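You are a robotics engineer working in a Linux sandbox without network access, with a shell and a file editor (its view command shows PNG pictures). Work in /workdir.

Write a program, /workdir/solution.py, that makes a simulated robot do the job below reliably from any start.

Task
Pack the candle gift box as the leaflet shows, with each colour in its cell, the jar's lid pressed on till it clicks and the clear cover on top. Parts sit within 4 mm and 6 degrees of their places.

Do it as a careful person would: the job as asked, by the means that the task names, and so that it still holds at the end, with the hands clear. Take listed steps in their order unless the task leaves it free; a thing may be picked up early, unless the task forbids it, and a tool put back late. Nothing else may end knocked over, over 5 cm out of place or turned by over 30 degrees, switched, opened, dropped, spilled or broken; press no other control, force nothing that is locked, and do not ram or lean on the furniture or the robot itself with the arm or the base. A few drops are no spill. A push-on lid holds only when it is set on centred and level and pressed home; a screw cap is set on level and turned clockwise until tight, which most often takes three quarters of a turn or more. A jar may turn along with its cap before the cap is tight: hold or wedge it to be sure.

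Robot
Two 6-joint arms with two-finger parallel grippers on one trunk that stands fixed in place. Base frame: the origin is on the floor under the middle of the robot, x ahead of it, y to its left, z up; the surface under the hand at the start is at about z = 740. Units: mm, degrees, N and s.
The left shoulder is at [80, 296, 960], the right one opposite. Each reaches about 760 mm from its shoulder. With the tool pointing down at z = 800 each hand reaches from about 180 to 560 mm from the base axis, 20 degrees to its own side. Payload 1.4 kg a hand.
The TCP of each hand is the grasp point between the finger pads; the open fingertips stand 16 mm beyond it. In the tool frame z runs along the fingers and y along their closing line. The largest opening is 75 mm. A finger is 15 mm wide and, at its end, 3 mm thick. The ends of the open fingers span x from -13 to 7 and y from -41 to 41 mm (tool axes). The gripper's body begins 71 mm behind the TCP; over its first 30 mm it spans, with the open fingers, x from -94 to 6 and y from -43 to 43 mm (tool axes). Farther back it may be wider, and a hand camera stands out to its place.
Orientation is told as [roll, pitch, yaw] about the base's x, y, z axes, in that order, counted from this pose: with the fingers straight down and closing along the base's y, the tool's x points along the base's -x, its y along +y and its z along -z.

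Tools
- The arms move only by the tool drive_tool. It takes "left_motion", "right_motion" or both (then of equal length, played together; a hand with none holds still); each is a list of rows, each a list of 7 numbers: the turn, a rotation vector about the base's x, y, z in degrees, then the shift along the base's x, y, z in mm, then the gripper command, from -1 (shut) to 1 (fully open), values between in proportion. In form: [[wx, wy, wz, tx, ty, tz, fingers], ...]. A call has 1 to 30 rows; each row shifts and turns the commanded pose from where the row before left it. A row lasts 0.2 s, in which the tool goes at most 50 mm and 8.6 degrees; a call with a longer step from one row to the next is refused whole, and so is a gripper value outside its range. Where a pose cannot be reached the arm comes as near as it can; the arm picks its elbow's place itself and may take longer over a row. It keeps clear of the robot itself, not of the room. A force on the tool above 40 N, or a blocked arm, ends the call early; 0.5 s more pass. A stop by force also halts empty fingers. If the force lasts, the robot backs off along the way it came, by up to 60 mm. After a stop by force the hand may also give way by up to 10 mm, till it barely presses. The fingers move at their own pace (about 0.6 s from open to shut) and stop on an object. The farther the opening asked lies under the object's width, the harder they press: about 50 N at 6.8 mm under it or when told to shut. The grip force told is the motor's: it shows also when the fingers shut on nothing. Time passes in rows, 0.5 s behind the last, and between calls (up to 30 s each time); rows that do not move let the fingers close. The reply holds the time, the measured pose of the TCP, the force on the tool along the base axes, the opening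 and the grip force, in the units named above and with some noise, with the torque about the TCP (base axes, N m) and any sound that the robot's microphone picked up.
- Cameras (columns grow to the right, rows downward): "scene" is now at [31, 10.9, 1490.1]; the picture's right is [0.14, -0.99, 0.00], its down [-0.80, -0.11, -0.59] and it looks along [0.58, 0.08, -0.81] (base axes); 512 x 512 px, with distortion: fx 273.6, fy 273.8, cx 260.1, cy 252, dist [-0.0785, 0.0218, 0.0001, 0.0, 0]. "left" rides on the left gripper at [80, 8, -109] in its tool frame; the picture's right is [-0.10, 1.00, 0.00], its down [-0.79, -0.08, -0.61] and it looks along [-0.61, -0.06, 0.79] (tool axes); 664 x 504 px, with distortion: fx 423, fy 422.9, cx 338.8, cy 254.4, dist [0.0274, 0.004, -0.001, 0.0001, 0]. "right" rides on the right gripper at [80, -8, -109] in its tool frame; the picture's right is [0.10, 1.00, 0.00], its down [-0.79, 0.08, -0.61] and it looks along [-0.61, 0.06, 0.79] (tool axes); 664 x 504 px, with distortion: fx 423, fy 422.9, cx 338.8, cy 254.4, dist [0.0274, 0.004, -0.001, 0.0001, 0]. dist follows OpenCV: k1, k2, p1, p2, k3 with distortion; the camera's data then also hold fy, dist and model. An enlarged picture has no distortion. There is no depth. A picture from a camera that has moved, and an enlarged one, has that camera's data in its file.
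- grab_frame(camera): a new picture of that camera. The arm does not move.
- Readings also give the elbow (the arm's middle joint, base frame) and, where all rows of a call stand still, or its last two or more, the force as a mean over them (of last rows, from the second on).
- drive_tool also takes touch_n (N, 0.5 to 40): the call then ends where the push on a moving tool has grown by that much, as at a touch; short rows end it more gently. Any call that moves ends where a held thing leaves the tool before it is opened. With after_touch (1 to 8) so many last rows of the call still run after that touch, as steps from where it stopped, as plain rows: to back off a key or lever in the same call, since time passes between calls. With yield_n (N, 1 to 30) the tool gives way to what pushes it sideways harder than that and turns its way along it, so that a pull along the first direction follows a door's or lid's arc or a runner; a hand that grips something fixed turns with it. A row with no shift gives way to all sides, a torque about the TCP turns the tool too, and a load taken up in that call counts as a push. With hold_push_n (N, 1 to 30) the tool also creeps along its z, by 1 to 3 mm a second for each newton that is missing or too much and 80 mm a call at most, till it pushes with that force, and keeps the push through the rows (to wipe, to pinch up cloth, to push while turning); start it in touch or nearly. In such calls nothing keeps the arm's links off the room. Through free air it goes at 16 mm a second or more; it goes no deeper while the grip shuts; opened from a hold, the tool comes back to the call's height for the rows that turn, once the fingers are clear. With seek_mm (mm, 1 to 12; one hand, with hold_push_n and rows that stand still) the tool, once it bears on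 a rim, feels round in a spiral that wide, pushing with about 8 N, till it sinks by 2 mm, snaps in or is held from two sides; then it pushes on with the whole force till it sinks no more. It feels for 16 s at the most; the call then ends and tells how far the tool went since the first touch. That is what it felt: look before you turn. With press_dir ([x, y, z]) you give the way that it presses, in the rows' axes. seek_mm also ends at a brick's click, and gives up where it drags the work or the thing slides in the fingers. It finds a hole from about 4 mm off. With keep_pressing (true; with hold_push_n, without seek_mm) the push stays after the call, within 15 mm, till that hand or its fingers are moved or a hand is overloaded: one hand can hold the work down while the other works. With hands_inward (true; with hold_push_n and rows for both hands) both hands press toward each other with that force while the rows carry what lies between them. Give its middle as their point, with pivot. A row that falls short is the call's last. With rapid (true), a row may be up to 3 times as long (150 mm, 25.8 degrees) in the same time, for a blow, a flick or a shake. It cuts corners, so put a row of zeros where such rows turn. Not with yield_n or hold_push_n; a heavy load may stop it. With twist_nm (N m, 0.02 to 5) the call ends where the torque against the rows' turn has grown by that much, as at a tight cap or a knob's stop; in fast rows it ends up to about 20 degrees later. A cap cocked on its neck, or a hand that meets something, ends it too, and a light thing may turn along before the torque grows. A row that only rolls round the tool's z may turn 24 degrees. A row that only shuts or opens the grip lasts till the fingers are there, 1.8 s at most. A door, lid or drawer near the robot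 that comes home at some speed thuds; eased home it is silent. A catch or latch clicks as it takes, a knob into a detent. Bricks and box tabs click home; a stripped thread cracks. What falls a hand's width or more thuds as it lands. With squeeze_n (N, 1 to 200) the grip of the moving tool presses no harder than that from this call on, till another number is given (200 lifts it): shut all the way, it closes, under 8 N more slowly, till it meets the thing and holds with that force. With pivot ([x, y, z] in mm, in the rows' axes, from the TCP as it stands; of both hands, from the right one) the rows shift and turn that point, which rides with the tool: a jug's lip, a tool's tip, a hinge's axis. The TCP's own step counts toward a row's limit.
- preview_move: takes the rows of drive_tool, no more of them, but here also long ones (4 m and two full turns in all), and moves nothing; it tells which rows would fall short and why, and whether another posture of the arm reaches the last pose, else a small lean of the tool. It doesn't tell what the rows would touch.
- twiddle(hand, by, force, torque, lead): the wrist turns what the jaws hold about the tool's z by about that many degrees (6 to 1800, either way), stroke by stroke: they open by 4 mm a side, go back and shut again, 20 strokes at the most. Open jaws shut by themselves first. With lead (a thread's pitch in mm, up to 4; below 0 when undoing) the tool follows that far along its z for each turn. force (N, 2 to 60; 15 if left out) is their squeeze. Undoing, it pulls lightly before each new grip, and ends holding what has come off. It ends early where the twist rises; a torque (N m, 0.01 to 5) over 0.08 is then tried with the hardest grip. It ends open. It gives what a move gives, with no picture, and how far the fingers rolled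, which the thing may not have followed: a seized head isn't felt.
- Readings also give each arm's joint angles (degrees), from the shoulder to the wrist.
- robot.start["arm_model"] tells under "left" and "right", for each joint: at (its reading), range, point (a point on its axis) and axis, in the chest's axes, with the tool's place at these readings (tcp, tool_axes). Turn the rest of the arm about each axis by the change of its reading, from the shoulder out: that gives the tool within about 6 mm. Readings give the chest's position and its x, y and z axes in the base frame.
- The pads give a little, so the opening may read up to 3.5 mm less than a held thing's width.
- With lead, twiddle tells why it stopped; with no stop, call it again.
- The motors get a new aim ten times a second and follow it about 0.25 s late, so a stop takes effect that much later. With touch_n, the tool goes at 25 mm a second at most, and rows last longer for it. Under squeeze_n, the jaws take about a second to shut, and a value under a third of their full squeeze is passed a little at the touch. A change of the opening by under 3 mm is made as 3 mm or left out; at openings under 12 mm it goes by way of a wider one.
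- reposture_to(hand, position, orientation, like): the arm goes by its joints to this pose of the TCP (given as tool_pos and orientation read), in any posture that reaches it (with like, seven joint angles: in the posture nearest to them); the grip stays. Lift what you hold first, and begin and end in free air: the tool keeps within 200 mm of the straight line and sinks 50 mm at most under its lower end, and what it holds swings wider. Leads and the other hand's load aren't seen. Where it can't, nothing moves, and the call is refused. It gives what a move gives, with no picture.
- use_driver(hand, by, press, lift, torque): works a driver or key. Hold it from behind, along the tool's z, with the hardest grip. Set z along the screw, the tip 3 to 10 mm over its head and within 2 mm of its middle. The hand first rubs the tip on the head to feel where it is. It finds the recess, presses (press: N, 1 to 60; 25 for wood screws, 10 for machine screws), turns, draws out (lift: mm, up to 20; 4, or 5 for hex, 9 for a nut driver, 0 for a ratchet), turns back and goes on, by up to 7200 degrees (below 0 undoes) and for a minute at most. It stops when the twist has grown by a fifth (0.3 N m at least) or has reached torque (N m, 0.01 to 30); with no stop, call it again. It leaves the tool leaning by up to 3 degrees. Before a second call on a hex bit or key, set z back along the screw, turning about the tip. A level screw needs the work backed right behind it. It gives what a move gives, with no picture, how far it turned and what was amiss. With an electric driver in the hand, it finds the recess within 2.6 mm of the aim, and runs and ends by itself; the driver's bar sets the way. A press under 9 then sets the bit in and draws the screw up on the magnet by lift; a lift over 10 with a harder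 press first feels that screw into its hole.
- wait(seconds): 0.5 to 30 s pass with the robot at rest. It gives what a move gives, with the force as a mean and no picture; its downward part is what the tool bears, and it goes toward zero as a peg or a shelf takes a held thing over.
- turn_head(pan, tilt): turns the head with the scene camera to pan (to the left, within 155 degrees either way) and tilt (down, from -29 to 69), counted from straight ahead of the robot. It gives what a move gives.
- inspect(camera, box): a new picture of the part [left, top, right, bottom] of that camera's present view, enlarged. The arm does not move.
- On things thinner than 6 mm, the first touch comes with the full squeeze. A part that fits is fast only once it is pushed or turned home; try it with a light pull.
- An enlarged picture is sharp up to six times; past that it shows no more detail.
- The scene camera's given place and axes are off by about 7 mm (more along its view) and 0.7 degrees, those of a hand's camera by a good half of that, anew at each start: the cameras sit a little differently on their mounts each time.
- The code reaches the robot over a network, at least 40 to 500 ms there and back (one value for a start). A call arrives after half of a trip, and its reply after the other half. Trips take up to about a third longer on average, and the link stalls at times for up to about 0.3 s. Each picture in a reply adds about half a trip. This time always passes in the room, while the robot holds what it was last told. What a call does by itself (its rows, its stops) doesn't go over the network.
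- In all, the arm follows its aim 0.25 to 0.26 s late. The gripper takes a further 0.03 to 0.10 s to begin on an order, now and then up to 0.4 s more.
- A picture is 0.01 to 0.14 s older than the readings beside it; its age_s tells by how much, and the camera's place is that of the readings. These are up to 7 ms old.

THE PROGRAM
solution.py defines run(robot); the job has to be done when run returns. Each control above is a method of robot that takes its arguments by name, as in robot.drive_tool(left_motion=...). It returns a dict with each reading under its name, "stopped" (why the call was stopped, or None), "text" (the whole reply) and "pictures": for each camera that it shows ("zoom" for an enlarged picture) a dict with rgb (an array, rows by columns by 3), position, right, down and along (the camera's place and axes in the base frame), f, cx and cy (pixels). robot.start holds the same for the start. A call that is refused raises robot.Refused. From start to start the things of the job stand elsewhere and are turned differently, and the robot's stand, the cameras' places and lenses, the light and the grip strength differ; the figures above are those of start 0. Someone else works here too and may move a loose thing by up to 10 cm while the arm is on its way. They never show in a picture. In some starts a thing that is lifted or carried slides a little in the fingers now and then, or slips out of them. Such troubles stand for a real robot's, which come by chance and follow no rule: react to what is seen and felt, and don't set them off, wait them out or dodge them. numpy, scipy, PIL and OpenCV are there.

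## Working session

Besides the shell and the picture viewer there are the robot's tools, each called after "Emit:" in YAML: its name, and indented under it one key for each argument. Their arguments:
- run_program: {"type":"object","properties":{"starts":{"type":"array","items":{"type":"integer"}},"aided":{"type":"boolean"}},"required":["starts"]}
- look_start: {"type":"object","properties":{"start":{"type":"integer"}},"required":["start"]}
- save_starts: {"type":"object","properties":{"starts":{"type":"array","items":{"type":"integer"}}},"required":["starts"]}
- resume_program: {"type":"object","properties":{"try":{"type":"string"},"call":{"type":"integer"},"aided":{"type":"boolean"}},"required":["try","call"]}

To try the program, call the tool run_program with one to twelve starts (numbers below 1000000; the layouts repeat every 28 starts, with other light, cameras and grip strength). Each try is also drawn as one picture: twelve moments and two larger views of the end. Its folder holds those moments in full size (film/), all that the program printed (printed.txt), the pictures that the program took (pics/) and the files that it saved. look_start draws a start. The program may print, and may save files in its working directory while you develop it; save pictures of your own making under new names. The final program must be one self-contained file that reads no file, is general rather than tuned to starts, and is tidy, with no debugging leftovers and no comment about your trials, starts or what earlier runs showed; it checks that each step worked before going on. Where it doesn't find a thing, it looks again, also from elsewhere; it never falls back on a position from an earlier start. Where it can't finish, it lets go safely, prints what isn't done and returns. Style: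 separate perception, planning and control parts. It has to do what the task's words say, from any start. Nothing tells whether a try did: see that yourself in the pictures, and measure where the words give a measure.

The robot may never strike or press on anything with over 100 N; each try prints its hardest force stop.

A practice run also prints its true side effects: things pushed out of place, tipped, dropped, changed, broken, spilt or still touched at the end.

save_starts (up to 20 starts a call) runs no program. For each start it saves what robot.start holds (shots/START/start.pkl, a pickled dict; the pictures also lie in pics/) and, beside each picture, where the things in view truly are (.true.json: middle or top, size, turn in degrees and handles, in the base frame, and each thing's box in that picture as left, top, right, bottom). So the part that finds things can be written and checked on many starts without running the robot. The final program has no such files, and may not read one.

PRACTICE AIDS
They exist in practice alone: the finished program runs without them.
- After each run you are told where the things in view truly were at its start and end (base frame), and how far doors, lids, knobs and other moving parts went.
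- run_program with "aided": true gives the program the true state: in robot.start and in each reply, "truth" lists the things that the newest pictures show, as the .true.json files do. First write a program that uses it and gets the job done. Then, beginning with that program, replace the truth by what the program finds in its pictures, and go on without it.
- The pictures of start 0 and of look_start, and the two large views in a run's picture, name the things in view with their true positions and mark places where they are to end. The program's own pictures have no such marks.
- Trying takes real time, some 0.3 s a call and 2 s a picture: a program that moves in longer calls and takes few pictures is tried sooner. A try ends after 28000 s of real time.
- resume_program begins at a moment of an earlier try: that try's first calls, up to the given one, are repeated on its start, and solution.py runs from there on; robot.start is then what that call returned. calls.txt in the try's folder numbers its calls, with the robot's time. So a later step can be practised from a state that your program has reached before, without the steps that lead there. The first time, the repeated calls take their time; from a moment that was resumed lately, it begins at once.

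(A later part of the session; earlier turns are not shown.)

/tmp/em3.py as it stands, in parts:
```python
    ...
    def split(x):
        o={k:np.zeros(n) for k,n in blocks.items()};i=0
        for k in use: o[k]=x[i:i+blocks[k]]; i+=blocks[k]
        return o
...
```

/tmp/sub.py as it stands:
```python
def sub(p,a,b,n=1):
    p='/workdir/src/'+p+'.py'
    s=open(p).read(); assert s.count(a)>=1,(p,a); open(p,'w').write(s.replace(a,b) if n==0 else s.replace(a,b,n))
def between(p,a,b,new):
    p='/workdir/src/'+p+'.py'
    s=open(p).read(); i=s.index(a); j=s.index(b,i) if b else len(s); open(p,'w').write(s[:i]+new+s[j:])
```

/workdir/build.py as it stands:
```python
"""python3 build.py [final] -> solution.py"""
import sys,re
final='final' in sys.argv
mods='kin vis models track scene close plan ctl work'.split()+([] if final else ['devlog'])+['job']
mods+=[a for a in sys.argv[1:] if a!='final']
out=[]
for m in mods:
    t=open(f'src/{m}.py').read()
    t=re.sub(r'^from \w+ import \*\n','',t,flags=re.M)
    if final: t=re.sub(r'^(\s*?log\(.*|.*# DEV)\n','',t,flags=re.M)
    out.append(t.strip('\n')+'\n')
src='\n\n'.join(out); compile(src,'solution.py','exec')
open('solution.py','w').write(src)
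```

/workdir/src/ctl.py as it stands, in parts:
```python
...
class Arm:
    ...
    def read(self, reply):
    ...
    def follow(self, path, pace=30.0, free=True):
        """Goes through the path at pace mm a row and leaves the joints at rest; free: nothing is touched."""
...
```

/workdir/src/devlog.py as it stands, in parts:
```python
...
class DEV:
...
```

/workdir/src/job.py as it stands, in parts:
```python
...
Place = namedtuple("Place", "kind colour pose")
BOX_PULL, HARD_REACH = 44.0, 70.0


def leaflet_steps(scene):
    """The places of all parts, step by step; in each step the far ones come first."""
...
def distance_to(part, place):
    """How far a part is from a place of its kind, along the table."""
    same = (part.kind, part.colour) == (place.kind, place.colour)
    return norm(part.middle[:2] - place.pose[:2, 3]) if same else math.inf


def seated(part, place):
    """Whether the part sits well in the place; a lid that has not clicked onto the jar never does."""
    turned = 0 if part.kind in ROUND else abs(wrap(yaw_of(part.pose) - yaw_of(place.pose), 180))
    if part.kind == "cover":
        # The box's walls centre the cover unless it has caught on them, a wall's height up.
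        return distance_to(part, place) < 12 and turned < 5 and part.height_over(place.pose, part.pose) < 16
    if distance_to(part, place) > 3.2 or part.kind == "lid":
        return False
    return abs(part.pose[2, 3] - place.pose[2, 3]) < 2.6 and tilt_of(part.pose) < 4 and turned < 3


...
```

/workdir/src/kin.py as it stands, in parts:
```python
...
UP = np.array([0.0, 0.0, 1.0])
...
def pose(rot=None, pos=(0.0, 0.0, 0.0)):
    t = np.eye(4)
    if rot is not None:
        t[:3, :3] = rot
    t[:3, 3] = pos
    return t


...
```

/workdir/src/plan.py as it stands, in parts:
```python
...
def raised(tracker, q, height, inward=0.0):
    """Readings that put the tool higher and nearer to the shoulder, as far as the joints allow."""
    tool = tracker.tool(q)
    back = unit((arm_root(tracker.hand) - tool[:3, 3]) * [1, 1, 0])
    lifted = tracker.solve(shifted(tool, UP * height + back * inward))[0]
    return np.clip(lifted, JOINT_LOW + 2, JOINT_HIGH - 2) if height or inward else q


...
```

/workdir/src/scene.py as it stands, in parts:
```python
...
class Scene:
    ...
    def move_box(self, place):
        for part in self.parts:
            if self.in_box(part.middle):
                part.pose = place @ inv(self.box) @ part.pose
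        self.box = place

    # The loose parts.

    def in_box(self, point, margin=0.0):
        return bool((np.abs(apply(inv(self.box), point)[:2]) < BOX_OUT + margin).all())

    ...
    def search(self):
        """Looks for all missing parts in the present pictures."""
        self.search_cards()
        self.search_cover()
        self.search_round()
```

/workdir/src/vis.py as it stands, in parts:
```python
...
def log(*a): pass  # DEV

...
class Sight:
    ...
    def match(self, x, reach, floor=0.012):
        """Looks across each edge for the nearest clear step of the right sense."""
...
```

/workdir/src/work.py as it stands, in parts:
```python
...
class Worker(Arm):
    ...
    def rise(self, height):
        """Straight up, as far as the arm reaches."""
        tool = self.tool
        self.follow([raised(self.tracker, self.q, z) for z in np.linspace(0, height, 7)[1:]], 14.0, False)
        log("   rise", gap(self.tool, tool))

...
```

```bash
cd /workdir; cat src/models.py src/close.py
```

```text
from vis import *

# ---------------------------------------------------------------- perception: the shapes of the parts
# Every part's frame has its origin under its middle, with z up.

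BOARD_Z, TABLE_Z = 749.0, 740.0
FLANGE, BOX_OUT, BOX_IN = np.array([102.0, 96.0]), np.array([96.0, 90.0]), np.array([93.0, 87.0])
FLANGE_TOP, BOX_FLOOR, BOX_TOP = 4.0, 5.0, 39.0
PITCH = np.array([62.0, 58.0])
BOARD_HALF, MAT_HALF = np.array([150.0, 440.0]), np.array([145.7, 435.3])
RACK = {"long": [(35.0, 106.0, 0.0), (35.0, 139.0, 0.0)], "short": [(35.0, 172.0, 0.0), (35.0, 205.0, 0.0)]}
CARD_HEIGHT, CARD_HALF = 34.0, 1.5
KNOT_TOP, LID_SEAT = 90.0, 42.0
# Half the length, half the width and the height of each kind of part.
SIZES = {"short": (86.0, CARD_HALF, CARD_HEIGHT), "long": (92.0, CARD_HALF, CARD_HEIGHT), "jar": (23.0, 23.0, 48.0),
         "lid": (23.0, 23.0, 16.0), "closed jar": (23.0, 23.0, 58.0), "tulip": (22.0, 22.0, 54.0), "cover": (94.0, 100.0, 72.0)}
CARDS, ROUND = ("short", "long"), ("jar", "lid", "closed jar", "tulip")
WAX = {"orange": ORANGE, "green": GREEN, "blue": BLUE, "pink": PINK}
WAX_PROFILE = [(12.0, 8.5), (16.2, 16.0), (18.1, 24.0), (18.3, 37.2)]
LEAFLET_HALF, LEAFLET_HEIGHT, LEAFLET_SLOPE = 210.5, 301.0, 60.0
FINGER_FRONT, FINGER_TIP = 6.5, 15.8
FULL_OPENING = 75.0


def box_blocks():
    blocks = [[[-FLANGE[0], -FLANGE[1], 0], [FLANGE[0], FLANGE[1], FLANGE_TOP]]]
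    for axis in (0, 1):
        for sign in (1, -1):
            out, along = np.eye(3)[axis] * sign, np.eye(3)[1 - axis] * BOX_OUT[1 - axis]
            corners = np.array([out * BOX_IN[axis] - along, out * BOX_OUT[axis] + along + UP * BOX_TOP])
            blocks.append([corners.min(0), corners.max(0)])
    return blocks


def box_edges(eye, covers=()):
    """Rim, flange and floor lines of the box; covers are further blocks that hide them."""
    edges = Edges()
    for axis in (0, 1):
        for sign in (1, -1):
            out, along = np.eye(3)[axis] * sign, np.eye(3)[1 - axis]
            lines = [(BOX_OUT, BOX_TOP, -out, RED), (BOX_IN, BOX_TOP, out, RED)]
            lines.append((FLANGE, 0.0, UP, PINK) if eye @ out > FLANGE[axis] else (FLANGE, FLANGE_TOP, -out, PINK))
            if eye @ out < BOX_IN[axis] - 10:
                lines.append((BOX_IN, FLANGE_TOP + 0.3, -out, RED))
            for half, z, high, kind in lines:
                middle = out * half[axis] + UP * z
                edges.line(middle - along * half[1 - axis], middle + along * half[1 - axis], high, kind,
                           8.0 if half is BOX_IN and z < BOX_TOP else 4.0)
    for x in PITCH[0] / 2 * np.array([1, -1]):
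        for sign in (1, -1):
            if eye[1] * sign < BOX_IN[1] - 30:
                for dx, side in ((5.6, -1), (1.8, 1), (-1.8, -1), (-5.6, 1)):
                    foot = np.array([x + dx, sign * (BOX_IN[1] - 6), 0])
                    edges.line(foot + UP * 16, foot + UP * 28, [side, 0, 0], LIGHT, 3.0)
    return edges.without_hidden(eye, box_blocks() + list(covers))


def card_edges(eye, kind):
    """Outline and top face of a divider, with its length along x."""
    half = SIZES[kind][0]
    slot = PITCH[1] / 2 if kind == "short" else PITCH[0] / 2
    whole, broken = [(-half, half)], [(-half, -slot - 5), (5 - slot, slot - 5), (slot + 5, half)]
    top, bottom = (broken, whole) if kind == "short" else (whole, broken)
    edge_on = CARD_HEIGHT * (abs(eye[1]) - CARD_HALF) < 0.006 * eye @ eye
    edges = Edges()
    for sign in (1, -1):
        y = sign * CARD_HALF
        facing = eye[1] * sign > CARD_HALF
        for a, b in top:
            edges.line([a, y, CARD_HEIGHT], [b, y, CARD_HEIGHT], [0, -sign, 0], LIGHT if facing else CARD, 3.0)
        for a, b in bottom if facing and not edge_on else []:
            edges.line([a, y, 0], [b, y, 0], UP, CARD, 3.0)
        x = sign * half
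        if eye[0] * sign > half:
            for side in (1, -1):
                if eye[1] * side <= CARD_HALF:
                    edges.line([x, side * CARD_HALF, 1], [x, side * CARD_HALF, CARD_HEIGHT], [0, -side, 0], CARD, 1.5)
            edges.line([x, -0.6, 0], [x, 0.6, 0], UP, CARD, 0.2)
        else:
            if not edge_on:
                y = math.copysign(CARD_HALF, eye[1])
                edges.line([x, y, 1], [x, y, CARD_HEIGHT], [-sign, 0, 0], CARD, 1.5)
            edges.line([x, -0.6, CARD_HEIGHT], [x, 0.6, CARD_HEIGHT], [-sign, 0, 0], CARD, 0.2)
    return edges


def card_places(kind):
    """Where the dividers of a kind stand in the box's frame."""
    if kind == "short":
        return [pose(axis_rot(2, 90), (s * PITCH[0] / 2, 0, BOX_FLOOR)) for s in (1, -1)]
    return [pose(None, (0, s * PITCH[1] / 2, BOX_FLOOR)) for s in (-1, 1)]


def wax_edges(eye, colour):
    return Edges().outline(eye, WAX_PROFILE, WAX[colour])


def tulip_edges(eye, colour):
    """The wax, its yellow heart and the glass's rim of six lobes."""
    def rim(angles):
        dip = 1 - np.abs(np.cos(3 * angles)) ** 0.77
        radius = 21.8 - 1.6 * dip
        return np.stack([radius * np.cos(angles), radius * np.sin(angles), 55.3 - 5.1 * dip], 1)

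    angles = np.radians(np.arange(2.5, 360, 5))
    angles = angles[np.abs(np.cos(3 * angles)) > 0.15]
    along = rim(angles + 1e-3) - rim(angles)
    edges = Edges().add(rim(angles), along / np.linalg.norm(along, axis=1, keepdims=True), UP, WIRE)
    edges = edges.without_hidden(eye, [[[-17, -17, 16], [17, 17, 38]]])
    wax = wax_edges(eye, colour).rows
    if unit(eye - UP * 42.5)[2] > 0.3:
        edges.ball(eye, UP * 42.5, 3.9, YELLOW)
    else:
        wax = wax[wax[:, 2] > WAX_PROFILE[0][1]]
        edges.outline(eye, [(12.6, 0.0), (13.0, 4.5)], LIGHT, -1)
        edges.rows = edges.rows[np.abs(edges.rows[:, 2] - 4.5) > 0.1]
    return Edges(np.vstack([wax, edges.rows]))


def flower_edges(eye, colour):
    """What shows well of a tulip in its cell from afar: the top of the wax and its heart."""
    rows = tulip_edges(eye, colour).rows
    return Edges(rows[(rows[:, 2] > 30) & (rows[:, 9] != WIRE)])


def jar_edges(eye):
    edges = Edges().outline(eye, [(22.0, 0.0), (22.9, 1.0), (22.9, 46.8), (22.0, 47.8)], ANY)
    if eye[2] > 55:
        edges.ring(19.3, 47.1, (1, 0), PALE).ring(22.9, 47.4, (-0.7, 0.7), LIGHT, lambda out: out @ eye > 30)
    return edges


def lid_edges(eye, look=COOL):
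    edges = Edges().outline(eye, [(22.8, 6.0), (22.8, 14.6), (21.8, 15.8)], look, -1, 1.8)
    return edges.ring(22.8, 14.9, (-0.7, 0.7), ANY, lambda out: out @ eye > 30)


def held_lid_edges(eye):
    """The lid from close by, before a background that may be of any colour."""
    return Edges(np.vstack([lid_edges(eye).rows, lid_edges(eye, ANY).rows])).ring(21.8, 15.9, (1, 0), ANY, lambda out: out @ eye > 30)


def closed_jar_edges(eye):
    jar, lid = jar_edges(eye).rows, lid_edges(eye - UP * LID_SEAT).rows
    lid[:, 2] += LID_SEAT
    return Edges(np.vstack([jar[jar[:, 2] < 46], lid]))


def cover_edges(eye):
    """The dark trim round the foot, and the ribbon, which runs along x."""
    edges = Edges()
    for s in (1, -1):
        edges.line([-93, s * 99, 2.5], [93, s * 99, 2.5], UP, TRIM)
        for u in (1, -1):
            edges.line([s * 93, u * 99, 2.5], [s * 93, u * 9, 2.5], UP, TRIM)
            edges.line([s * 42, u * 5, 71.2], [s * 93, u * 5, 71.2], [0, u, 0], PALE, 3.0)
            if abs(eye[0] - s * 93) > 0.25 * norm(eye):
                edges.line([s * 93.5, u * 5, 6], [s * 93.5, u * 5, 70], [0, u, 0], PALE, 3.0)
        if eye[0] * s < 93:
            edges.line([s * 93.5, -3, 71.2], [s * 93.5, 3, 71.2], [s, 0, 0], PALE, 1.0)
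    return edges.without_hidden(eye, [[[-37, -10, 72], [37, 10, KNOT_TOP]]])


def board_edges(eye):
    edges = Edges()
    for axis in (0, 1):
        for sign in (1, -1):
            out, along = np.eye(3)[axis] * sign, np.eye(3)[1 - axis] * (MAT_HALF[1 - axis] - 12)
            edges.line(out * MAT_HALF[axis] - along, out * MAT_HALF[axis] + along, out, ORANGE, 8.0 - 4.0 * axis)
    return edges


def leaflet_edges(eye):
    """The lines that frame the leaflet's eight pictures; x runs up the sheet."""
    edges = Edges()
    for x in (7.0, 138.7, 270.7):
        edges.line([x, -201.2, 0], [x, 202.6, 0], [1, 0, 0], WIRE, 6.0)
    for y in (202.6, 102.1, 0.4, -100.7, -201.2):
        edges.line([7.0, y, 0], [270.7, y, 0], [0, 1, 0], WIRE, 6.0)
    return edges


class Part:
    """A loose part and its pose, whose origin is the middle of its foot."""

    def __init__(self, kind, place, colour=None):
        self.kind, self.pose, self.colour = kind, place, colour
        self.size = np.array(SIZES[kind])
        self.to_middle = pose(None, UP * self.size[2] / 2)
        self.share = 0.0  # DEV

    @property
    def name(self):
        return " ".join(filter(None, (self.colour, self.kind, "divider" if self.kind in CARDS else None)))

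    @property
    def middle(self):
        return apply(self.pose, UP * self.size[2] / 2)

    def nudged(self, place, six):
        return nudged(place @ self.to_middle, six) @ inv(self.to_middle)

    def edges(self, eye):
        if self.kind in CARDS:
            return card_edges(eye, self.kind)
        if self.kind == "tulip":
            return tulip_edges(eye, self.colour)
        return {"jar": jar_edges, "lid": lid_edges, "closed jar": closed_jar_edges, "cover": cover_edges}[self.kind](eye)

    def corners(self):
        """Points whose convex hull is the part, in its own frame."""
        x, y, height = self.size
        if self.kind not in ROUND:
            return np.array([[a, b, z] for a in (-x, x) for b in (-y, y) for z in (0, height)])
        levels = [(13, 0), (20, 22), (x, height)] if self.kind == "tulip" else [(x, 0), (x, height)]
        return np.vstack([axis_rot(2, np.arange(0, 360, 30))[:, :, 0] * r + UP * z for r, z in levels])

    def height_over(self, place, at):
        """By how much, with the part at the pose `at`, its highest corner is still over the place."""
        return (apply(inv(place) @ at, self.corners()) - self.corners())[:, 2].max()

    def screen(self, frame):
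        """A block in the given frame that stands for the part where it hides other things."""
        points = apply(inv(frame) @ self.pose, self.corners() * ([0.8, 0.8, 1] if self.kind in ROUND else 1))
        return [points.min(0), points.max(0)]


def finger_edges(opening):
    """Outline of the two fingers as the hand's camera sees it, in the tool frame."""
    outer = np.array([[FINGER_FRONT, 3.0, 13.3], [FINGER_FRONT, 8.05, -13.5], [FINGER_FRONT, 19.86, -41.2]])
    inner = np.array([[2.4, 0, FINGER_TIP], [-4.5, 0, FINGER_TIP], [-13.6, 0, 6.0], [-20.6, 0, -3.1]])
    edges = Edges()
    for sign in (1, -1):
        for curve, high in ((outer, [0, sign, 0]), (inner, [-1, 0, 1])):
            curve = (curve + [0, opening / 2, 0]) * [1, sign, 1]
            for a, b in zip(curve, curve[1:]):
                edges.line(a, b, high, LIGHT, 1.0)
    return edges


def finger_solids(opening):
    """Corner points of the convex pieces of both fingers, in the tool frame."""
    tip = [[6.5, 0, 15.8], [-4.5, 0, 15.8], [6.5, 3, 15.8], [-4.5, 3, 15.8], [6.5, 0, -13.5], [6.5, 8, -13.5], [-32, 0, -13.5]]
    root = [[6.5, 0, -13.5], [6.5, 8, -13.5], [-32, 0, -13.5], [6.5, 25, -52], [6.5, 25, -70], [6.5, 0, -70], [-60, 0, -43]]
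    return [(np.array(piece, float) + [0, opening / 2, 0]) * [1, sign, 1] for piece in (tip, root) for sign in (1, -1)]


def block_out(view, solids, margin=4):
    """Marks the pixels covered by convex solids (points in the camera's axes) as unusable."""
    mask = np.zeros((view.height, view.width), np.uint8)
    for points in solids:
        points = points[points[:, 2] > 5]
        if len(points) >= 3:
            pixels = np.clip(view.project(points), -4000, 4000).astype(np.int32)
            cv2.fillConvexPoly(mask, cv2.convexHull(pixels), 1)
    view.blocked = view.blocked | (cv2.dilate(mask, np.ones((2 * margin + 1,) * 2, np.uint8)) > 0)
from scene import *

# ---------------------------------------------------------------- perception: parts at and in the hand

# The ways in which a part may have slid between the fingers: a turn about their closing line, and shifts along the pads.
SMALL_SLIDES = np.vstack([np.zeros(3), np.diag([8.0, 5.0, 5.0]), np.diag([-8.0, -5.0, -5.0])])
LARGE_SLIDES = [(turn, x, z) for turn in (-32, -20, -10, 0, 10, 20, 32) for x in (-7, 0, 7) for z in (-6, 1, 8)]
# The share of a part's edges at which it counts as seen.
SEEN = 0.24


def landmarks(scene, skip=None):
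    """The things by which a hand finds its true pose: the box and the dividers."""
    cards = [p for p in scene.parts if p is not skip and p.kind in CARDS and scene.in_box(p.middle, 170)]
    return [(scene.box_model(), scene.box)] + [(scene.visible(p)(p.pose), p.pose) for p in cards]


def sight_part(scene, part, view, doubt=1.0):
    """Measures a part in a picture of the hand's camera; gives the share of its edges that show."""
    if part.kind in CARDS:
        spread = np.array([0.5, 0.5, 0.8, 3, 3, 2])
    elif part.kind == "cover":
        spread = np.array([1.2, 1.2, 2, 5, 5, 3])
    elif tilt_of(part.pose) < 2.5:
        spread = np.array([0.6, 0.6, 8, 5, 5, 2])
    else:
        spread = np.array([8, 8, 8, 5, 5, 3.5])
    start, middle = part.pose, apply(part.pose, UP * part.size[2] * 0.7)
    sight = Sight(view, scene.visible(part)(start), lambda x: inv(view.camera) @ part.nudged(start, x), 1.6,
                  1.0 if part.kind in ROUND else 0.6)
    starts = [np.zeros(6)]
    for turn in best_shifts(sight, starts[0], int(40 * doubt), 3):
        pixel = view.project(exp_rot(turn) @ apply(inv(view.camera), middle))
        starts.append(np.r_[0, 0, 0, view.on_level(pixel, middle[2]) - middle])
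    if part.kind == "lid" and spread[0] > 1 and doubt >= 1:
        out = scene.board_depth(middle)[1]
        starts += [x + np.r_[np.cross(UP, out) * tilt, 0, 0, 0] for x in starts[:2] for tilt in (-10, 10)]
    if part.kind == "tulip" and spread[0] < 1 and doubt >= 1 and scene.in_box(middle):
        # In a cell, the head camera does not show how the lobes are turned.
        spread[2] = 20
        starts += [x + np.r_[0, 0, turn, 0, 0, 0] for x in starts[:2] for turn in (-20, 20)]
    fits = [fit_edges([sight], x, spread * doubt, (10, 6, 4, 2.5, 2)) for x in starts]
    fit = max(fits, key=lambda f: f.share - 0.004 * f.surprise)
    log("   sight", view.name, part.name, "score %.0f share %.2f surprise %.1f" % (fit.score, fit.share, fit.surprise), fit.x)
    if fit.surprise > 60:
        return 0.0
    if fit.share > SEEN and fit.score > 6:
        part.pose = part.nudged(start, fit.x)
    return fit.share


class Load:
    """A part between the fingers, and its pose in the tool frame."""

    def __init__(self, part, held):
        self.part, self.origin, self.goal, self.attempts, self.doubtful = part, part.pose, None, 0, False
        # The shut fingers have squared the part: a divider lies flat between them, and so does the axis of any other.
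        axis, normal = held[:3, 2], held[:3, 1] * np.sign(held[1, 1])
        held = pose(turn_onto(normal, (0, 1, 0)) if part.kind in CARDS else turn_onto(axis, axis * (1, 0, 1))) @ held
        self.grasped = self.held = self.seat = shifted(held, (0, -held[1, 3], 0))

    def blocking(self, view, tool):
        """A copy of the picture with the part blocked out."""
        view = copy.copy(view)
        if self.part.kind != "cover":
            block_out(view, [apply(inv(view.camera) @ tool @ self.held, self.part.corners())], 6)
        return view

    def measure(self, scene, tracker, q, close, far=None):
        """Finds how the part sits, from the hand's picture and the head's; tells whether they agree with it being held.

        `seat` also takes up the hand's own error. A part that is hidden keeps its pose.
        """
        part, tool, to_camera = self.part, tracker.tool(q), inv(tracker.mount())

        def held(x):
            return pose(exp_rot(x[:3]), x[3:6]) @ self.held

        def merit(fit):
            return fit.share - 0.003 * fit.surprise

        leeway, last = (1.2, (3, 3)) if part.kind in ROUND else (0.6, (2, 2))
        model = scene.visible(part)(tool @ self.held)
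        sights = [Sight(close, held_lid_edges if part.kind == "lid" else model, lambda x: to_camera @ held(x), 2.5, leeway)]
        if far is not None:
            sights.append(Sight(far, model, lambda x: inv(far.camera) @ nudged(tool, x[6:]) @ held(x)))
        steady = {"short": (0.3, 1, 0.3, 1.2, 0.3, 1), "long": (0.3, 1, 0.3, 1.2, 0.3, 1), "cover": (1, 1.5, 2, 2, 0.7, 2)}
        spread = np.r_[steady.get(part.kind, (2, 3, 2, 2, 0.6, 2)), 0.15, 0.15, 0.15, 0.5, 0.5, 0.5]
        fit = fit_edges(sights, np.zeros(12), spread, (8, 5, 3, *last))
        if fit.tried < 15:
            return True
        for slides, wider in ((SMALL_SLIDES, (6, 5, 5)), (LARGE_SLIDES, (20, 10, 10))):
            spread[[1, 3, 5]] = wider
            slid = max((fit_edges(sights, np.r_[0, turn, 0, x, 0, z, np.zeros(6)], spread, (14, 8, 5, 3, *last)) for turn, x, z in slides),
                       key=merit)
            fit = slid if merit(slid) > 1.2 * merit(fit) and slid.score > fit.score + 3 else fit
            if fit.share > 0.36:
                break
        log("   load", close.name, far and far.name, "score %.0f share %.2f surprise %.1f" % (fit.score, fit.share, fit.surprise), fit.x[:6])
        if fit.share < 0.28:
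            return False
        self.doubtful |= abs(fit.x[1]) > 2 or norm(fit.x[3:6]) > 2.5
        self.held, self.seat = held(fit.x), inv(tool) @ nudged(tool, fit.x[6:]) @ held(fit.x)
        return True
```

```bash
cd /workdir; cat > /tmp/reseat.py <<'E'
import re,glob,sys,numpy as np
np.set_printoptions(precision=1,suppress=True,linewidth=200)
def vec(s): return np.array([float(v) for v in s.split()])
for f in sorted(glob.glob('/workdir/runs/0[23]*_start*/log.txt')):
    if int(f.split('/')[3][:3])<22: continue
    hist={}
    for blk in open(f).read().split('\nLEG ')[1:]:
        L=blk.split('\n'); m=re.match(r'\d+ (\w+ tulip|jar|lid|closed jar) (\w+) cost \d+ \[(.*?)\] -> \[(.*?)\] \[(.*?)\]',L[0])
        if not m: continue
        name={'lid':'closed jar'}.get(m[1],m[1])
        sv=[l for l in L if l.strip().startswith(name+' [')]
        if not sv: continue
        p=vec(re.search(r'\[(.*?)\]',sv[-1])[1])[:2]; c=np.round(p/[62,58]); e=p-c*[62,58]
        if np.abs(c).max()>1 or np.abs(e).max()>12: continue
        hist.setdefault((name,)+tuple(c.astype(int).tolist()),[]).append((m[2][0],e,'T' if 'TROUBLE' in blk else ''))
    for k,v in hist.items():
        if len(v)>1: print(f[14:25],k,*['%s%s%s'%x for x in v])
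E
python3 /tmp/reseat.py
```

```text
022_start11 ('blue tulip', 0, 1) l[ 1.7 -4.1] l[ 0.9 -1.9]
022_start7/ ('pink tulip', -1, 1) r[ 3.  -1.6] l[ 2.4 -0.4]
023_start28 ('orange tulip', 1, 1) l[ 2.8 -1.4] l[ 1.6 -0.9]
023_start47 ('pink tulip', 1, -1) r[3.4 2.1] r[1.7 1. ]
024_start40 ('green tulip', 1, 0) r[-3.9 -3.7] r[ 1.7 -0.2]
024_start40 ('pink tulip', -1, 1) r[2.9 3.2] r[1.7 1.7]
027_start25 ('blue tulip', 0, -1) r[ 3.1 -0.7] r[ 0.1 -1.6]
027_start26 ('pink tulip', 1, -1) l[-1.3  3.6] l[-0.  -0.4]
030_start45 ('orange tulip', 1, 1) r[3.4 3.5] l[-1.8  0.9]
030_start48 ('orange tulip', -1, -1) r[2.5 2.6] r[1.4 1.1]
030_start49 ('orange tulip', 1, 1) l[ 2.3 -2.4] l[ 0.4 -2.6]
030_start50 ('pink tulip', 1, -1) r[3.4 3. ] r[-1.   6.8]T l[ 1.5 -1.8]
030_start50 ('green tulip', -1, 0) l[3.4 3.2] r[ 0.2 -1.9]
030_start55 ('orange tulip', -1, -1) r[ 3.6 -0.1] r[ 2.3 -0.5]
031_start62 ('orange tulip', -1, -1) r[3.3 0.3] l[0.4 1.1]
031_start65 ('green tulip', 1, 0) l[-0.5  4.1] l[-0.2  0.5]
031_start68 ('blue tulip', 0, 1) l[ 2.6 -2. ] l[0.9 1.8]
031_start68 ('blue tulip', 0, -1) r[3.  2.3] r[1.1 2.1]
```

```bash
cd /workdir; grep -a "TROUBLE" runs/02[0-9]_*/log.txt runs/03*_*/log.txt | sed 's/runs\///; s/\/log.txt//' | sed -E 's/(orange|green|blue|pink) //' | awk -F: '{k=$2; n[k]++; s[k]=s[k]" "$1} END{for(k in n) print n[k],k,"|",substr(s[k],1,150)}' | sed 's/_start/s/g' | sort -rn | cut -c1-230
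```

```text
54 TROUBLE the part for the next place cannot be found or reached |  021s19 021s19 021s19 021s19 021s19 021s19 021s19 021s19 021s19 021s19 021s19 022s12 022_s
40 TROUBLE the tulip cannot be made out in the hand |  020s0 020s0 020s0 020s0 020s0 020s0 020s0 020s0 020s0 020s0 020s0 020s0 020s1 020_st
23 TROUBLE the tulip is not where it was |  021s1 021s11 021s11 021s16 021s16 021s19 021s2 021s2 021s2 021s2 021s2 021s2 021s2 0
18 TROUBLE the tulip slipped out |  021s1 021s1 021s11 021s12 021s12 021s19 021s2 022s10 022s11 022s12 022s13 022s7 022s
17 TROUBLE the right hand was stopped |  020s9 021s1 021s1 021s11 021s12 021s12 021s2 022s10 022s12 022s13 022s7 022s7 022s7 
11 TROUBLE the cover is not where it was |  021s12 021s12 021s12 021s12 021s12 021s12 021s12 021s12 021s12 021s12 021s12
10 TROUBLE there is no place for the short divider |  023s40 023s40 023s40 023s40 023s40 023s40 023s40 023s40 023s40 023s40
10 TROUBLE the left hand was stopped |  021s1 021s19 022s10 022s11 022s11 022s18 023s47 027s39 030s46 031s67
9 TROUBLE the long divider cannot be made out in the hand |  021s7 021s7 021s7 021s7 021s7 021s7 021s7 021s7 027s24
8 TROUBLE there is no place for the tulip |  022s15 022s15 022s15 022s15 022s15 022s15 022s15 022s15
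8 TROUBLE the short divider has shifted in the fingers |  020s12 023s40 025s40 025s40 025s40 025s40 025s40 026s40
7 TROUBLE the long divider does not go into its place |  021s12 021s7 022s7 027s21 030s52 031s62 031s65
7 TROUBLE the box is not where it was |  020s12 020s12 020s12 020s16 020s9 020s9 020s9
6 TROUBLE the lid does not go into its place |  023s28 027s39 027s39 030s45 030s50 031s67
5 TROUBLE the cover slipped out |  021s1 022s10 022s11 023s47 030s46
4 TROUBLE the short divider does not go into its place |  020s12 020s12 020s12 027s42
4 TROUBLE the jar is not where it was |  020s0 020s1 023s29 030s50
3 TROUBLE the tulip does not go into its place |  022s15 022s15 022s15
3 TROUBLE the right hand cannot make out where it is |  022s13 023s40 024s40
2 TROUBLE the lid is not where it was |  023s30 027s24
2 TROUBLE the cover does not go into its place |  022s7 022s7
1 TROUBLE the tulip was not caught |  030s52
1 TROUBLE the tulip has shifted in the fingers |  022s15
1 TROUBLE the parts do not stay in their places |  020s12
1 TROUBLE the lid cannot be measured |  021s9
1 TROUBLE the leaflet's colours cannot be found |  027s22
1 TROUBLE the jar slipped out |  022s18
1 TROUBLE the cover was not caught |  028s20
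1 TROUBLE something is in the way of the tulip |  023s47
```

```bash
cd /workdir; cat > /tmp/e1.py <<'E'
import sys; sys.path.insert(0,'/tmp')
from sub import *
sub('models','''        self.to_middle = pose(None, UP * self.size[2] / 2)
''','''        self.to_middle = pose(None, UP * self.size[2] / 2)
        self.times_boxed = 0
''')
sub('scene','''        part.pose = place
        self.parts.append(part)
''','''        part.pose = place
        part.times_boxed += self.in_box(part.middle)
        self.parts.append(part)
''')
sub('job','''BOX_PULL, HARD_REACH = 44.0, 70.0
''','''BOX_PULL, HARD_REACH = 44.0, 70.0
# How near its place a part has to be measured; this eases each time that it is set in anew.
NEAR, NEAR_AT_LAST = 2.7, 3.3
''')
sub('job','''    if distance_to(part, place) > 3.2 or part.kind == "lid":
''','''    if distance_to(part, place) > np.interp(part.times_boxed, (1, 3), (NEAR, NEAR_AT_LAST)) or part.kind == "lid":
''')
sub('work','''        tool = self.tool
        self.follow([raised(self.tracker, self.q, z) for z in np.linspace(0, height, 7)[1:]], 14.0, False)
''','''        tool = self.tool  # DEV
        self.follow([raised(self.tracker, self.q, z) for z in np.linspace(0, height, 7)[1:]], 14.0, False)
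''')
E
python3 /tmp/e1.py; python3 build.py; cat src/plan.py
```

```text
from scene import *

# ---------------------------------------------------------------- planning: room to move

PARK = np.array([-24.0, -22.0, 80.0, 64.0, 95.0, 3.0])
FAR = 40.0


class Block:
    def __init__(self, frame, low, high):
        low, high = np.asarray(low, float), np.asarray(high, float)
        middle = frame @ pose(None, (low + high) / 2)
        self.back, self.half = inv(middle), (high - low) / 2
        self.middle, self.extent = middle[:3, 3], np.abs(middle[:3, :3]) @ self.half

    def excess(self, local):
        return np.abs(local) - self.half

    def distance(self, points):
        over = self.excess(apply(self.back, points))
        return np.sqrt((np.maximum(over, 0) ** 2).sum(-1)) + np.minimum(over.max(-1), 0)


class Drum(Block):
    """A round thing that widens evenly from its foot to its top."""

    def __init__(self, frame, foot, top, height):
        super().__init__(frame, (-top, -top, 0), (top, top, height))
        self.foot, self.top = foot, top

    def excess(self, local):
        radius = np.interp(local[..., 2], [-self.half[2], self.half[2]], [self.foot, self.top])
        return np.stack([np.hypot(local[..., 0], local[..., 1]) - radius, np.abs(local[..., 2]) - self.half[2]], -1)


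def solids_of(part, place=None):
    place = part.pose if place is None else place
    if part.kind in ROUND:
        return [Drum(place, 17 if part.kind == "tulip" else 23, part.size[0], part.size[2])]
    body = [Block(place, part.size * (-1, -1, 0), part.size)]
    return body + [Block(place, (-37, -10, 72), (37, 10, KNOT_TOP))] * (part.kind == "cover")


def obstacles_in(scene, skip=None):
    """The furniture, the robot's trunk and shelf, and all parts but one."""
    base = np.eye(4)
    found = [Block(base, (150, -900, 700), (1200, 900, TABLE_Z)), Block(base, (-100, -100, 0), (85, 100, 1500)),
             Block(base, (-100, -460, 820), (170, 460, 882)),
             Block(scene.board, (*-BOARD_HALF, TABLE_Z - BOARD_Z), (*BOARD_HALF, 0)),
             Block(scene.board, (-500, 650, -10), (600, 700, 700)),
             Block(scene.leaflet, (-8, -LEAFLET_HALF, -30), (LEAFLET_HEIGHT, LEAFLET_HALF, 4))]
    found += [Block(scene.board, (x - 5, 96, 0), (x + 5, 215, 13)) for x in (-30, 100)]
    found += [Block(scene.box, *block) for block in box_blocks()]
    return found + [solid for part in scene.parts if part is not skip for solid in solids_of(part)]


def shell_points(low, high, spacing):
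    """Points on the faces of a block."""
    axes = [np.linspace(a, b, max(2, math.ceil((b - a) / spacing) + 1)) for a, b in zip(low, high)]
    grid = np.stack(np.meshgrid(*axes), -1).reshape(-1, 3)
    return grid[((grid == low) | (grid == high)).any(1)]


def skin_of(part):
    """Points on a part, in its own frame."""
    if part.kind in ROUND:
        return np.vstack([part.corners(), [0, 0, 0]])
    return shell_points(part.size * (-1, -1, 0), part.size, 12 if part.kind in CARDS else 24)


def finger_hull(opening):
    """Points (x, y, z, padding) on the fingers, in the tool frame."""
    levels = [-55.0, -41.0, -28.0, -15.0, -3.0, 6.0, FINGER_TIP]
    rows = []
    for z in (FINGER_TIP, 11, 6, 1, -4, -10, -16, -24, -32, -42, -55):
        back = np.interp(z, levels, [-68, -57, -45, -33, -20.6, -13.6, -4.5])
        thick = np.interp(z, levels, [24, 20, 14, 8.6, 6, 4.4, 3])
        for x in np.linspace(back, FINGER_FRONT, 3 if z > 0 else 4):
            rows += [[x, sign * (opening / 2 + y), z, 0] for sign in (1, -1) for y in (0, thick)]
    return np.array(rows, float)


def body_hull():
    """The same for the gripper's body, the wrist and the camera on its stalk."""
    rows = [[*point, 7] for point in shell_points((-92, -46, -100), (4, 46, -70), 24) if point[2] > -80 or point[0] % 96 == 4]
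    rows += [[-44, 0, -130, 52], [-44, 0, -170, 52]] + [[x, 0, -128, 16] for x in (20, 40, 60)]
    return np.array(rows + [[87, y, -118, 25] for y in (-8, 8)], float)


def hand_hull(opening, load=()):
    return np.vstack([finger_hull(opening), body_hull()] + [[*point, 0] for point in load])


def clearance(tools, hull, obstacles):
    """The least distance between the hull at each pose and any obstacle, up to FAR."""
    tools = np.asarray(tools).reshape(-1, 4, 4)
    points = (hull[:, :3] @ tools[:, :3, :3].transpose(0, 2, 1) + tools[:, None, :3, 3]).reshape(-1, 3)
    pads = np.tile(hull[:, 3], len(tools))
    least, reach = np.full(len(points), FAR), pads + FAR
    x, y, z = np.ascontiguousarray(points.T)
    for obstacle in obstacles if len(tools) else ():
        near = np.flatnonzero(z - reach < obstacle.middle[2] + obstacle.extent[2])
        for axis, values in enumerate((x, y)):
            near = near[np.abs(values[near] - obstacle.middle[axis]) - reach[near] < obstacle.extent[axis]]
        least[near] = np.minimum(least[near], obstacle.distance(points[near]) - pads[near])
    return least.reshape(len(tools), len(hull)).min(1)


def raised(tracker, q, height, inward=0.0):
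    """Readings that put the tool higher and nearer to the shoulder, as far as the joints allow."""
    tool = tracker.tool(q)
    back = unit((arm_root(tracker.hand) - tool[:3, 3]) * [1, 1, 0])
    lifted = tracker.solve(shifted(tool, UP * height + back * inward))[0]
    return np.clip(lifted, JOINT_LOW + 2, JOINT_HIGH - 2) if height or inward else q


def route(tracker, start, goal, hull, obstacles):
    """A path of readings over the obstacles, and how far it falls short of the wanted room."""
    ends = tracker.tool(np.array([start, goal]))
    room = clearance(ends, hull, obstacles)
    level = ends[:, 2, 3].max()
    best = None
    for height, inward in ((None, 0), (0, 0), (25, 0), (50, 0), (80, 0), (120, 20), (120, 80), (180, 60)):
        stops = [start, goal]
        if height is not None:
            stops[1:1] = [raised(tracker, q, level + height - t[2, 3], inward) for q, t in zip(stops, ends)]
        path = np.vstack([np.linspace(a, b, 2 + int(np.abs(b - a).max() / 2))[1:] for a, b in zip(stops, stops[1:])])
        tools = tracker.tool(path)
        away = np.array([[norm(g[3:]) + 2 * norm(g[:3]) for g in (gap(t, end) for end in ends)] for t in tools])
        wanted = np.minimum((room - 1 + 0.25 * away).min(1), 28)
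        lack = float((wanted - clearance(tools, hull, obstacles)).max())
        if best is None or lack < best[1] - 1:
            best = path, lack
        if lack <= 0:
            break
    return best


# ---------------------------------------------------------------- planning: grasps and transfers

# How deep the fingers reach, what they read on the part, their squeeze, their openings to let go and
# to approach, the height from which the part is brought down, and roughly its mass.
Grip = namedtuple("Grip", "depth width squeeze release approach hover mass")
GRIPS = {"short": Grip(15, 2.2, 200, 14, 22, 48, 0.01), "long": Grip(15, 2.2, 200, 14, 22, 48, 0.01),
         "jar": Grip(15, 45.6, 40, 55, 70, 46, 0.1), "lid": Grip(7.5, 45, 200, 55, 70, 32, 0.01),
         "closed jar": Grip(20, 45.6, 40, 55, 70, 46, 0.11), "tulip": Grip(17, 42, 35, 53, 68, 46, 0.08), "cover": Grip(13, 19.2, 200, 33, 74, 66, 0.06)}
# One pick and place: the tool's pose at the pick, and the part's pose at the end.
Leg = namedtuple("Leg", "cost hand part pick drop")
EXTRA_LEG, NEVER = 22.0, 1e4
PAD = np.array([[x, 0, z] for z in np.linspace(-20, FINGER_TIP, 37)
                for x in np.linspace(np.interp(z, [-28, -15, -3, 6, FINGER_TIP], [-45, -33, -20.6, -13.6, -4.5]), FINGER_FRONT, 9)])


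def top_grasp(lean, top, depth):
    """The tool pose at which the pads reach that deep below a point, centred on it."""
    rot = tool_rot(0, lean)
    pad = PAD @ rot.T
    low = pad[:, 2].min()
    return pose(rot, np.subtract(top, [pad[pad[:, 2] < low + depth, 0].mean(), 0, low + depth]))


def turns_of(part):
    """The turns about its axis after which a part looks the same."""
    return np.array([pose(axis_rot(2, yaw)) for yaw in range(0, 360, 10 if part.kind in ROUND else 180)])


def grasps_of(part, lying=False):
    """Tool poses in the part's frame, by variant and by turn about the part's axis, and each variant's cost."""
    depth, top = GRIPS[part.kind].depth, KNOT_TOP if part.kind == "cover" else part.size[2]
    leans = (-55, -48, -40, -30, -20, -10, 0, 10, 18, 25, 31, 37, 43, 49, 55)
    offsets = (-64, -48, -14, 0, 14, 48, 64) if part.kind == "short" else range(-60, 61, 15) if part.kind == "long" else (0,)
    offsets, per_mm = ((-4, 0, 4), 1.0) if tilt_of(part.pose) > 45 else (offsets, 0.08)
    variants = [(top_grasp(lean, (offset, 0, top), depth), per_mm * abs(offset) + lean ** 2 / (100 if part.kind == "lid" else 250))
                for lean in leans for offset in offsets]
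    if lying:
        rots = [tool_rot(0, sign * lean) for sign in (1, -1) for lean in (65, 75, 85, 95, 105, 115, 122, 128, 133, 138)]
        variants = [(pose(rot, UP * height - rot @ (0, 0, 9)), (38 - height) / 2) for rot in rots for height in (38, 28)]
    return np.array([turns_of(part) @ grasp for grasp, _ in variants]), np.array([cost for _, cost in variants])


def phase_of(part, place):
    """The turn about a tilted round part's axis that brings its y axis level."""
    return math.degrees(math.atan2(place[2, 1], place[2, 0])) if part.kind in ROUND and tilt_of(place) > 3 else 0.0


class Planner:
    """Chooses hand, grasp and, where one pick is not enough, a spot to set a part down on the way."""

    def __init__(self, scene, trackers, part):
        self.scene, self.trackers, self.part = scene, trackers, part
        self.obstacles = obstacles_in(scene, part)
        self.grasps, self.extra = grasps_of(part)
        self.opening = GRIPS[part.kind].release + 2
        self.tables, self.least_room = {}, 1.0

    def costs(self, hand, place, rough=False):
        """What each grasp costs with the part at this place; rough costs leave the obstacles out."""
        key = hand, place.tobytes(), rough, len(self.grasps)
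        if key in self.tables:
            return self.tables[key]
        tools = place @ self.grasps
        if rough:
            q, room = self.trackers[hand].solve(tools)
            above = tools.copy()
            above[..., 2, 3] += GRIPS[self.part.kind].hover
            room = np.minimum(room, self.trackers[hand].solve(above)[1] + 2)
            sideways = np.degrees(np.arcsin(np.abs(tools[..., 2, 1])))
            cost = 30 * np.exp(-np.maximum(room, 0) / 8) + 0.02 * np.abs(q[..., 5]) + 0.05 * np.abs(q[..., 4] - 90) + 0.5 * sideways
            cost = cost + self.extra[:, None] + NEVER * ((room < self.least_room + 2) | (tools[..., 2, 2] > -0.45) | (sideways > 20))
        else:
            cost = self.costs(hand, place, True).copy()
            able = cost < NEVER
            fingers = clearance(tools[able], finger_hull(self.opening), self.obstacles)
            body = clearance(tools[able], body_hull(), self.obstacles + solids_of(self.part, place))
            cost[able] += 25 * np.exp(-np.maximum(fingers, 0) / 3) + 25 * np.exp(-np.maximum(body, 0) / 7)
            cost[able] += NEVER * (np.minimum(fingers, body) < self.least_room)
        self.tables[key] = cost
        return cost

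    def leg(self, start, end, rough=False, lobes=False, turn=True):
        """The cheapest single pick that takes the part from one pose to another, or to its like."""
        spin = pose(axis_rot(2, phase_of(self.part, start)))
        count = self.grasps.shape[1]
        apart = np.subtract.outer(np.arange(count), np.arange(count))
        pairing = 60.0 * lobes * (apart % 6 != 0) + NEVER * (not turn) * (apart != 0)
        best = None
        for hand in self.trackers:
            if self.costs(hand, start @ spin, True).min() + self.costs(hand, end @ spin, True).min() > NEVER:
                continue
            total = self.costs(hand, start @ spin, rough)[:, :, None] + self.costs(hand, end @ spin, rough)[:, None] + pairing
            v, i, j = np.unravel_index(total.argmin(), total.shape)
            if total[v, i, j] < (best.cost if best else NEVER):
                pick = start @ spin @ self.grasps[v, i]
                best = Leg(total[v, i, j], hand, self.part, pick, end @ spin @ self.grasps[v, j] @ inv(pick) @ start)
        return best

    def holding(self, held):
        """Plans from now on with the one grasp that the hand has, at each turn of the part about its axis."""
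        self.grasps, self.extra, self.tables = (turns_of(self.part) @ inv(held))[None], np.zeros(1), {}
        self.least_room = -2.5

    def allows(self, held, place):
        self.holding(held)
        return all(self.costs(hand, place)[0, 0] < NEVER for hand in self.trackers)

    def put_down(self, hand, held, places):
        """The best pose at any of these places for a part that is already in the hand, or None."""
        self.holding(held)
        options = [(cost, place @ turn) for place in places for cost, turn in zip(self.costs(hand, place)[0], turns_of(self.part))]
        cost, place = min(options, key=lambda option: option[0], default=(NEVER, None))
        return place if cost < NEVER else None

    def spots(self):
        """Free places on the board where the part can stand."""
        if self.part.kind in CARDS:
            return []
        if self.part.kind == "cover":
            places = [pose(axis_rot(2, yaw), (x, y, 0)) for x in (-30, 20) for y in (-300, -250, 325) for yaw in range(0, 180, 30)]
        else:
            places = [pose(None, (x, y, 0)) for x in (-112, -60, 0, 60) for y in range(-390, 400, 30)]
        places = np.array([self.scene.board @ place for place in places])
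        hull = np.array([[*point, 0] for point in skin_of(self.part)])
        above = [o for o in self.obstacles if o.middle[2] + o.extent[2] > BOARD_Z + 1]
        free = clearance(places, hull, above) > (8 if self.part.kind == "cover" else 16)
        held_up = [min(self.scene.board_depth(p)[0] for p in apply(place, self.part.corners())) > 0 for place in places]
        return list(places[free & held_up])

    def lying_spots(self, lying):
        """Free places at which a tulip can lie as at that pose, with any heading."""
        height = lying[2, 3] - self.scene.ground(apply(lying, UP * self.part.size[2] / 2)) + BOARD_Z
        return [pose(turn, [*(spot[:2, 3] - turn[:2, 2] * self.part.size[2] / 2), height])
                for spot in self.spots()[::3] for turn in axis_rot(2, np.arange(0, 360, 30)) @ lying[:3, :3]]

    def by_way_of(self, spots, cost_on, turn=True, count=10):
        """The best first leg to one of the spots; cost_on(spot, rough) is the cost from there on."""
        def trip(spot, rough):
            first = self.leg(self.part.pose, spot, rough, turn=turn)
            if first is None:
                return Leg(NEVER, *[None] * 4)
            way = 0.015 * norm((spot - self.part.pose)[:3, 3]) + 0.05 * max(0, -SIDE[first.hand] * spot[1, 3])
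            return first._replace(cost=first.cost + EXTRA_LEG + cost_on(spot, rough) + way)

        best = None
        for tried, (bound, i) in enumerate(sorted((trip(spot, True).cost, i) for i, spot in enumerate(spots))):
            if bound >= (best.cost if best else NEVER) or tried >= (count if best else 6 * count):
                break
            leg = trip(spots[i], False)
            best = leg if leg.cost < (best.cost if best else NEVER) else best
        return best

    def towards(self, goal):
        """The next leg on the part's way to its goal, or None."""
        def cost_of(leg):
            return leg.cost if leg else NEVER

        part = self.part
        if tilt_of(part.pose) > 45:
            return self.by_way_of(self.spots(), lambda spot, rough: 0.0) or self.turn_lying()
        direct = None
        if part.kind != "lid" or tilt_of(part.pose) < 3 and self.scene.board_depth(part.middle)[0] > 0:
            direct = self.leg(part.pose, goal, lobes=part.kind == "tulip")
        if direct and direct.cost < EXTRA_LEG + 25:
            return direct
        beyond_reach = part.kind == "cover" and min(self.costs(hand, part.pose).min() for hand in self.trackers) > NEVER
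        first = self.askew() if beyond_reach else self
        detour = first.by_way_of(self.spots(), lambda spot, rough: min(cost_of(self.leg(spot, goal, rough)), 500))
        return min(direct, detour, key=cost_of)

    def askew(self):
        """A planner whose grasps take the cover's bow at a slant: they reach farther, but hold it less exactly."""
        planner, skews = Planner(self.scene, self.trackers, self.part), np.array([15, -15, 30, -30, 42, -42, 54, -54])
        planner.grasps = np.vstack([pose(axis_rot(2, skew)) @ self.grasps for skew in skews])
        planner.extra = np.add.outer(0.3 * np.abs(skews), self.extra).ravel()
        return planner

    def turn_lying(self):
        """A leg that lays a toppled part down again with a heading from which it can be stood up."""
        upright, stands = Planner(self.scene, self.trackers, self.part), self.spots()[::9]
        self.grasps, self.extra = grasps_of(self.part, lying=True)

        def cost_on(spot, rough):
            legs = [upright.leg(spot, stand, rough) for stand in stands]
            return min([leg.cost for leg in legs if leg] + [NEVER])
        return self.by_way_of(self.lying_spots(self.part.pose), cost_on, turn=False)
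```

```bash
cd /workdir; grep -a "^STOP" runs/02[0-9]_*/log.txt runs/03*_*/log.txt | grep -av "STOP .*left the tool" | sed 's/runs\///; s/\/log.txt//' | sed -E 's/short by [0-9.]+ mm and [0-9.]+ degrees//; s/row [0-9]+//g; s/hand out of reach, approached as far as the arm can//' | awk '{k=$1; if(!(k in n)) f[k]=$0; n[k]++} END{for(k in n) print n[k], f[k]}' | sort -k2 | cut -c1-200; cat src/kin.py | sed -n 75,168p
```

```text
3 020_start5:STOP None ["right :  (: the arm would meet the robot's body; )"] [ 43.14  20.51 139.57  27.14  99.4  -29.48]
1 020_start9:STOP stopped in  (right hand): the force on the tool passed its limit at 40 N (the readings are from after the stop); the commanded pose is now the measured one [] [40.83 76.96 20.32 44.6
9 021_start4:STOP None ["left :  (: the arm would meet the robot's body; )"] [ 68.13  63.79  49.23  52.58  54.22 -82.87]
1 022_start7:STOP None ['right :  (: joint 4 at its end (1 is at the shoulder); )'] [-23.97 -22.22  79.25  63.45  95.09   3.01]
5 023_start43:STOP None ["right :  (: the arm would meet the robot's body; )"] [ 11.76  -3.99 155.18  25.4   80.77 -65.96]
1 027_start39:STOP None ['right :  (: joint 4 at its end (1 is at the shoulder); )'] [-23.96 -22.07  79.76  63.62  95.04   3.04]
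14 031_start60:STOP None ["left :  (: the arm would meet the robot's body; )"] [ 68.15  62.94  50.27  51.24  53.96 -82.2 ]
def unit(v):
    v = np.asarray(v, float)
    return v / max(np.linalg.norm(v), 1e-9)


def norm(v):
    return float(np.linalg.norm(v))


def wrap(degrees, period=360.0):
    return (degrees + period / 2) % period - period / 2


def yaw_of(t):
    return math.degrees(math.atan2(t[1, 0], t[0, 0]))


def tilt_of(t):
    return math.degrees(math.acos(np.clip(t[2, 2], -1, 1)))


def told_pose(position, orientation):
    return pose(Rotation.from_euler("xyz", orientation, degrees=True).as_matrix() @ TOOL_DOWN, position)


def tool_rot(yaw, lean=0.0, side=0.0):
    """Fingers down, turned by yaw, leaning away from the camera and to the side."""
    return axis_rot(2, yaw) @ axis_rot(0, side) @ axis_rot(1, -np.asarray(lean, float)) @ TOOL_DOWN


# ---------------------------------------------------------------- arm kinematics

SHOULDER_OFFSET, UPPER_ARM, FOREARM, FOREARM_BEND, WRIST_LINK = 20.0, 264.0, 252.25, 13.76, 74.0
TCP_FROM_WRIST = np.array([44.0, 0.0, 166.3])
JOINT_LOW = np.array([-148.0, -88.0, 18.0, -88.0, 2.0, -118.0])
JOINT_HIGH = np.array([173.0, 118.0, 175.0, 88.0, 178.0, 118.0])


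def arm_root(hand):
    return np.array([60.0, 300.0 * SIDE[hand], 960.0])


def arm_chain(hand, q):
    """Tool poses and the shoulder, elbow and two wrist points for rows of joint angles."""
    q = np.asarray(q, float)
    s = SIDE[hand]
    swing = axis_rot(2, -s * q[..., 0])
    shoulder = arm_root(hand) + SHOULDER_OFFSET * swing[..., :, 0]
    elbow = shoulder + UPPER_ARM * (swing @ axis_rot(1, q[..., 1]))[..., :, 2]
    wrist = elbow + FOREARM * (swing @ axis_rot(1, q[..., 1] + q[..., 2] - FOREARM_BEND))[..., :, 2]
    link = swing @ axis_rot(1, q[..., 1] + q[..., 2] + q[..., 3])
    centre = wrist + WRIST_LINK * link[..., :, 2]
    rot = link @ axis_rot(0, -s * (q[..., 4] - 90.0)) @ axis_rot(2, -s * q[..., 5])
    t = np.zeros(q.shape[:-1] + (4, 4))
    t[..., :3, :3] = rot
    t[..., :3, 3] = centre + rot @ TCP_FROM_WRIST
    t[..., 3, 3] = 1.0
    return t, np.stack([shoulder, elbow, wrist, centre], -2)


def forward(hand, q):
    return arm_chain(hand, q)[0]


def inverse(hand, t):
    """Joint angles for tool poses, and the room left to the arm's full stretch (below 0: too far)."""
    s = SIDE[hand]
    rot = t[..., :3, :3]
    centre = t[..., :3, 3] - rot @ TCP_FROM_WRIST - arm_root(hand)
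    azimuth = np.degrees(np.arctan2(centre[..., 1], centre[..., 0]))
    local = axis_rot(2, -azimuth) @ rot
    swing = -np.degrees(np.arcsin(np.clip(local[..., 1, 2], -1, 1)))
    pitch = np.degrees(np.arctan2(local[..., 0, 2], local[..., 2, 2])) % 360.0
    rest = axis_rot(0, -swing) @ axis_rot(1, -pitch) @ local
    roll = np.degrees(np.arctan2(rest[..., 1, 0], rest[..., 0, 0]))
    out = np.hypot(centre[..., 0], centre[..., 1]) - SHOULDER_OFFSET - WRIST_LINK * np.sin(np.radians(pitch))
    up = centre[..., 2] - WRIST_LINK * np.cos(np.radians(pitch))
    span = np.hypot(out, up)
    bend = np.arccos(np.clip((span ** 2 - UPPER_ARM ** 2 - FOREARM ** 2) / (2 * UPPER_ARM * FOREARM), -1, 1))
    lift = np.degrees(np.arctan2(out, up) - np.arctan2(FOREARM * np.sin(bend), UPPER_ARM + FOREARM * np.cos(bend)))
    elbow = np.degrees(bend) + FOREARM_BEND
    q = np.stack([-s * azimuth, lift, elbow, pitch - lift - elbow, 90.0 - s * swing, -s * roll], -1)
    return q, UPPER_ARM + FOREARM - span


def joint_room(q):
    """Degrees left to the nearest joint limit."""
    return np.minimum(q - JOINT_LOW, JOINT_HIGH - q).min(-1)


def pose_slopes(locate, q):
    """How the pose locate(q) turns and shifts for a degree of each joint (6 by 6)."""
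    poses = locate(q + 0.05 * np.vstack([np.zeros(6), np.eye(6)]))
    return np.stack([gap(t, poses[0]) for t in poses[1:]], 1) / 0.05
```

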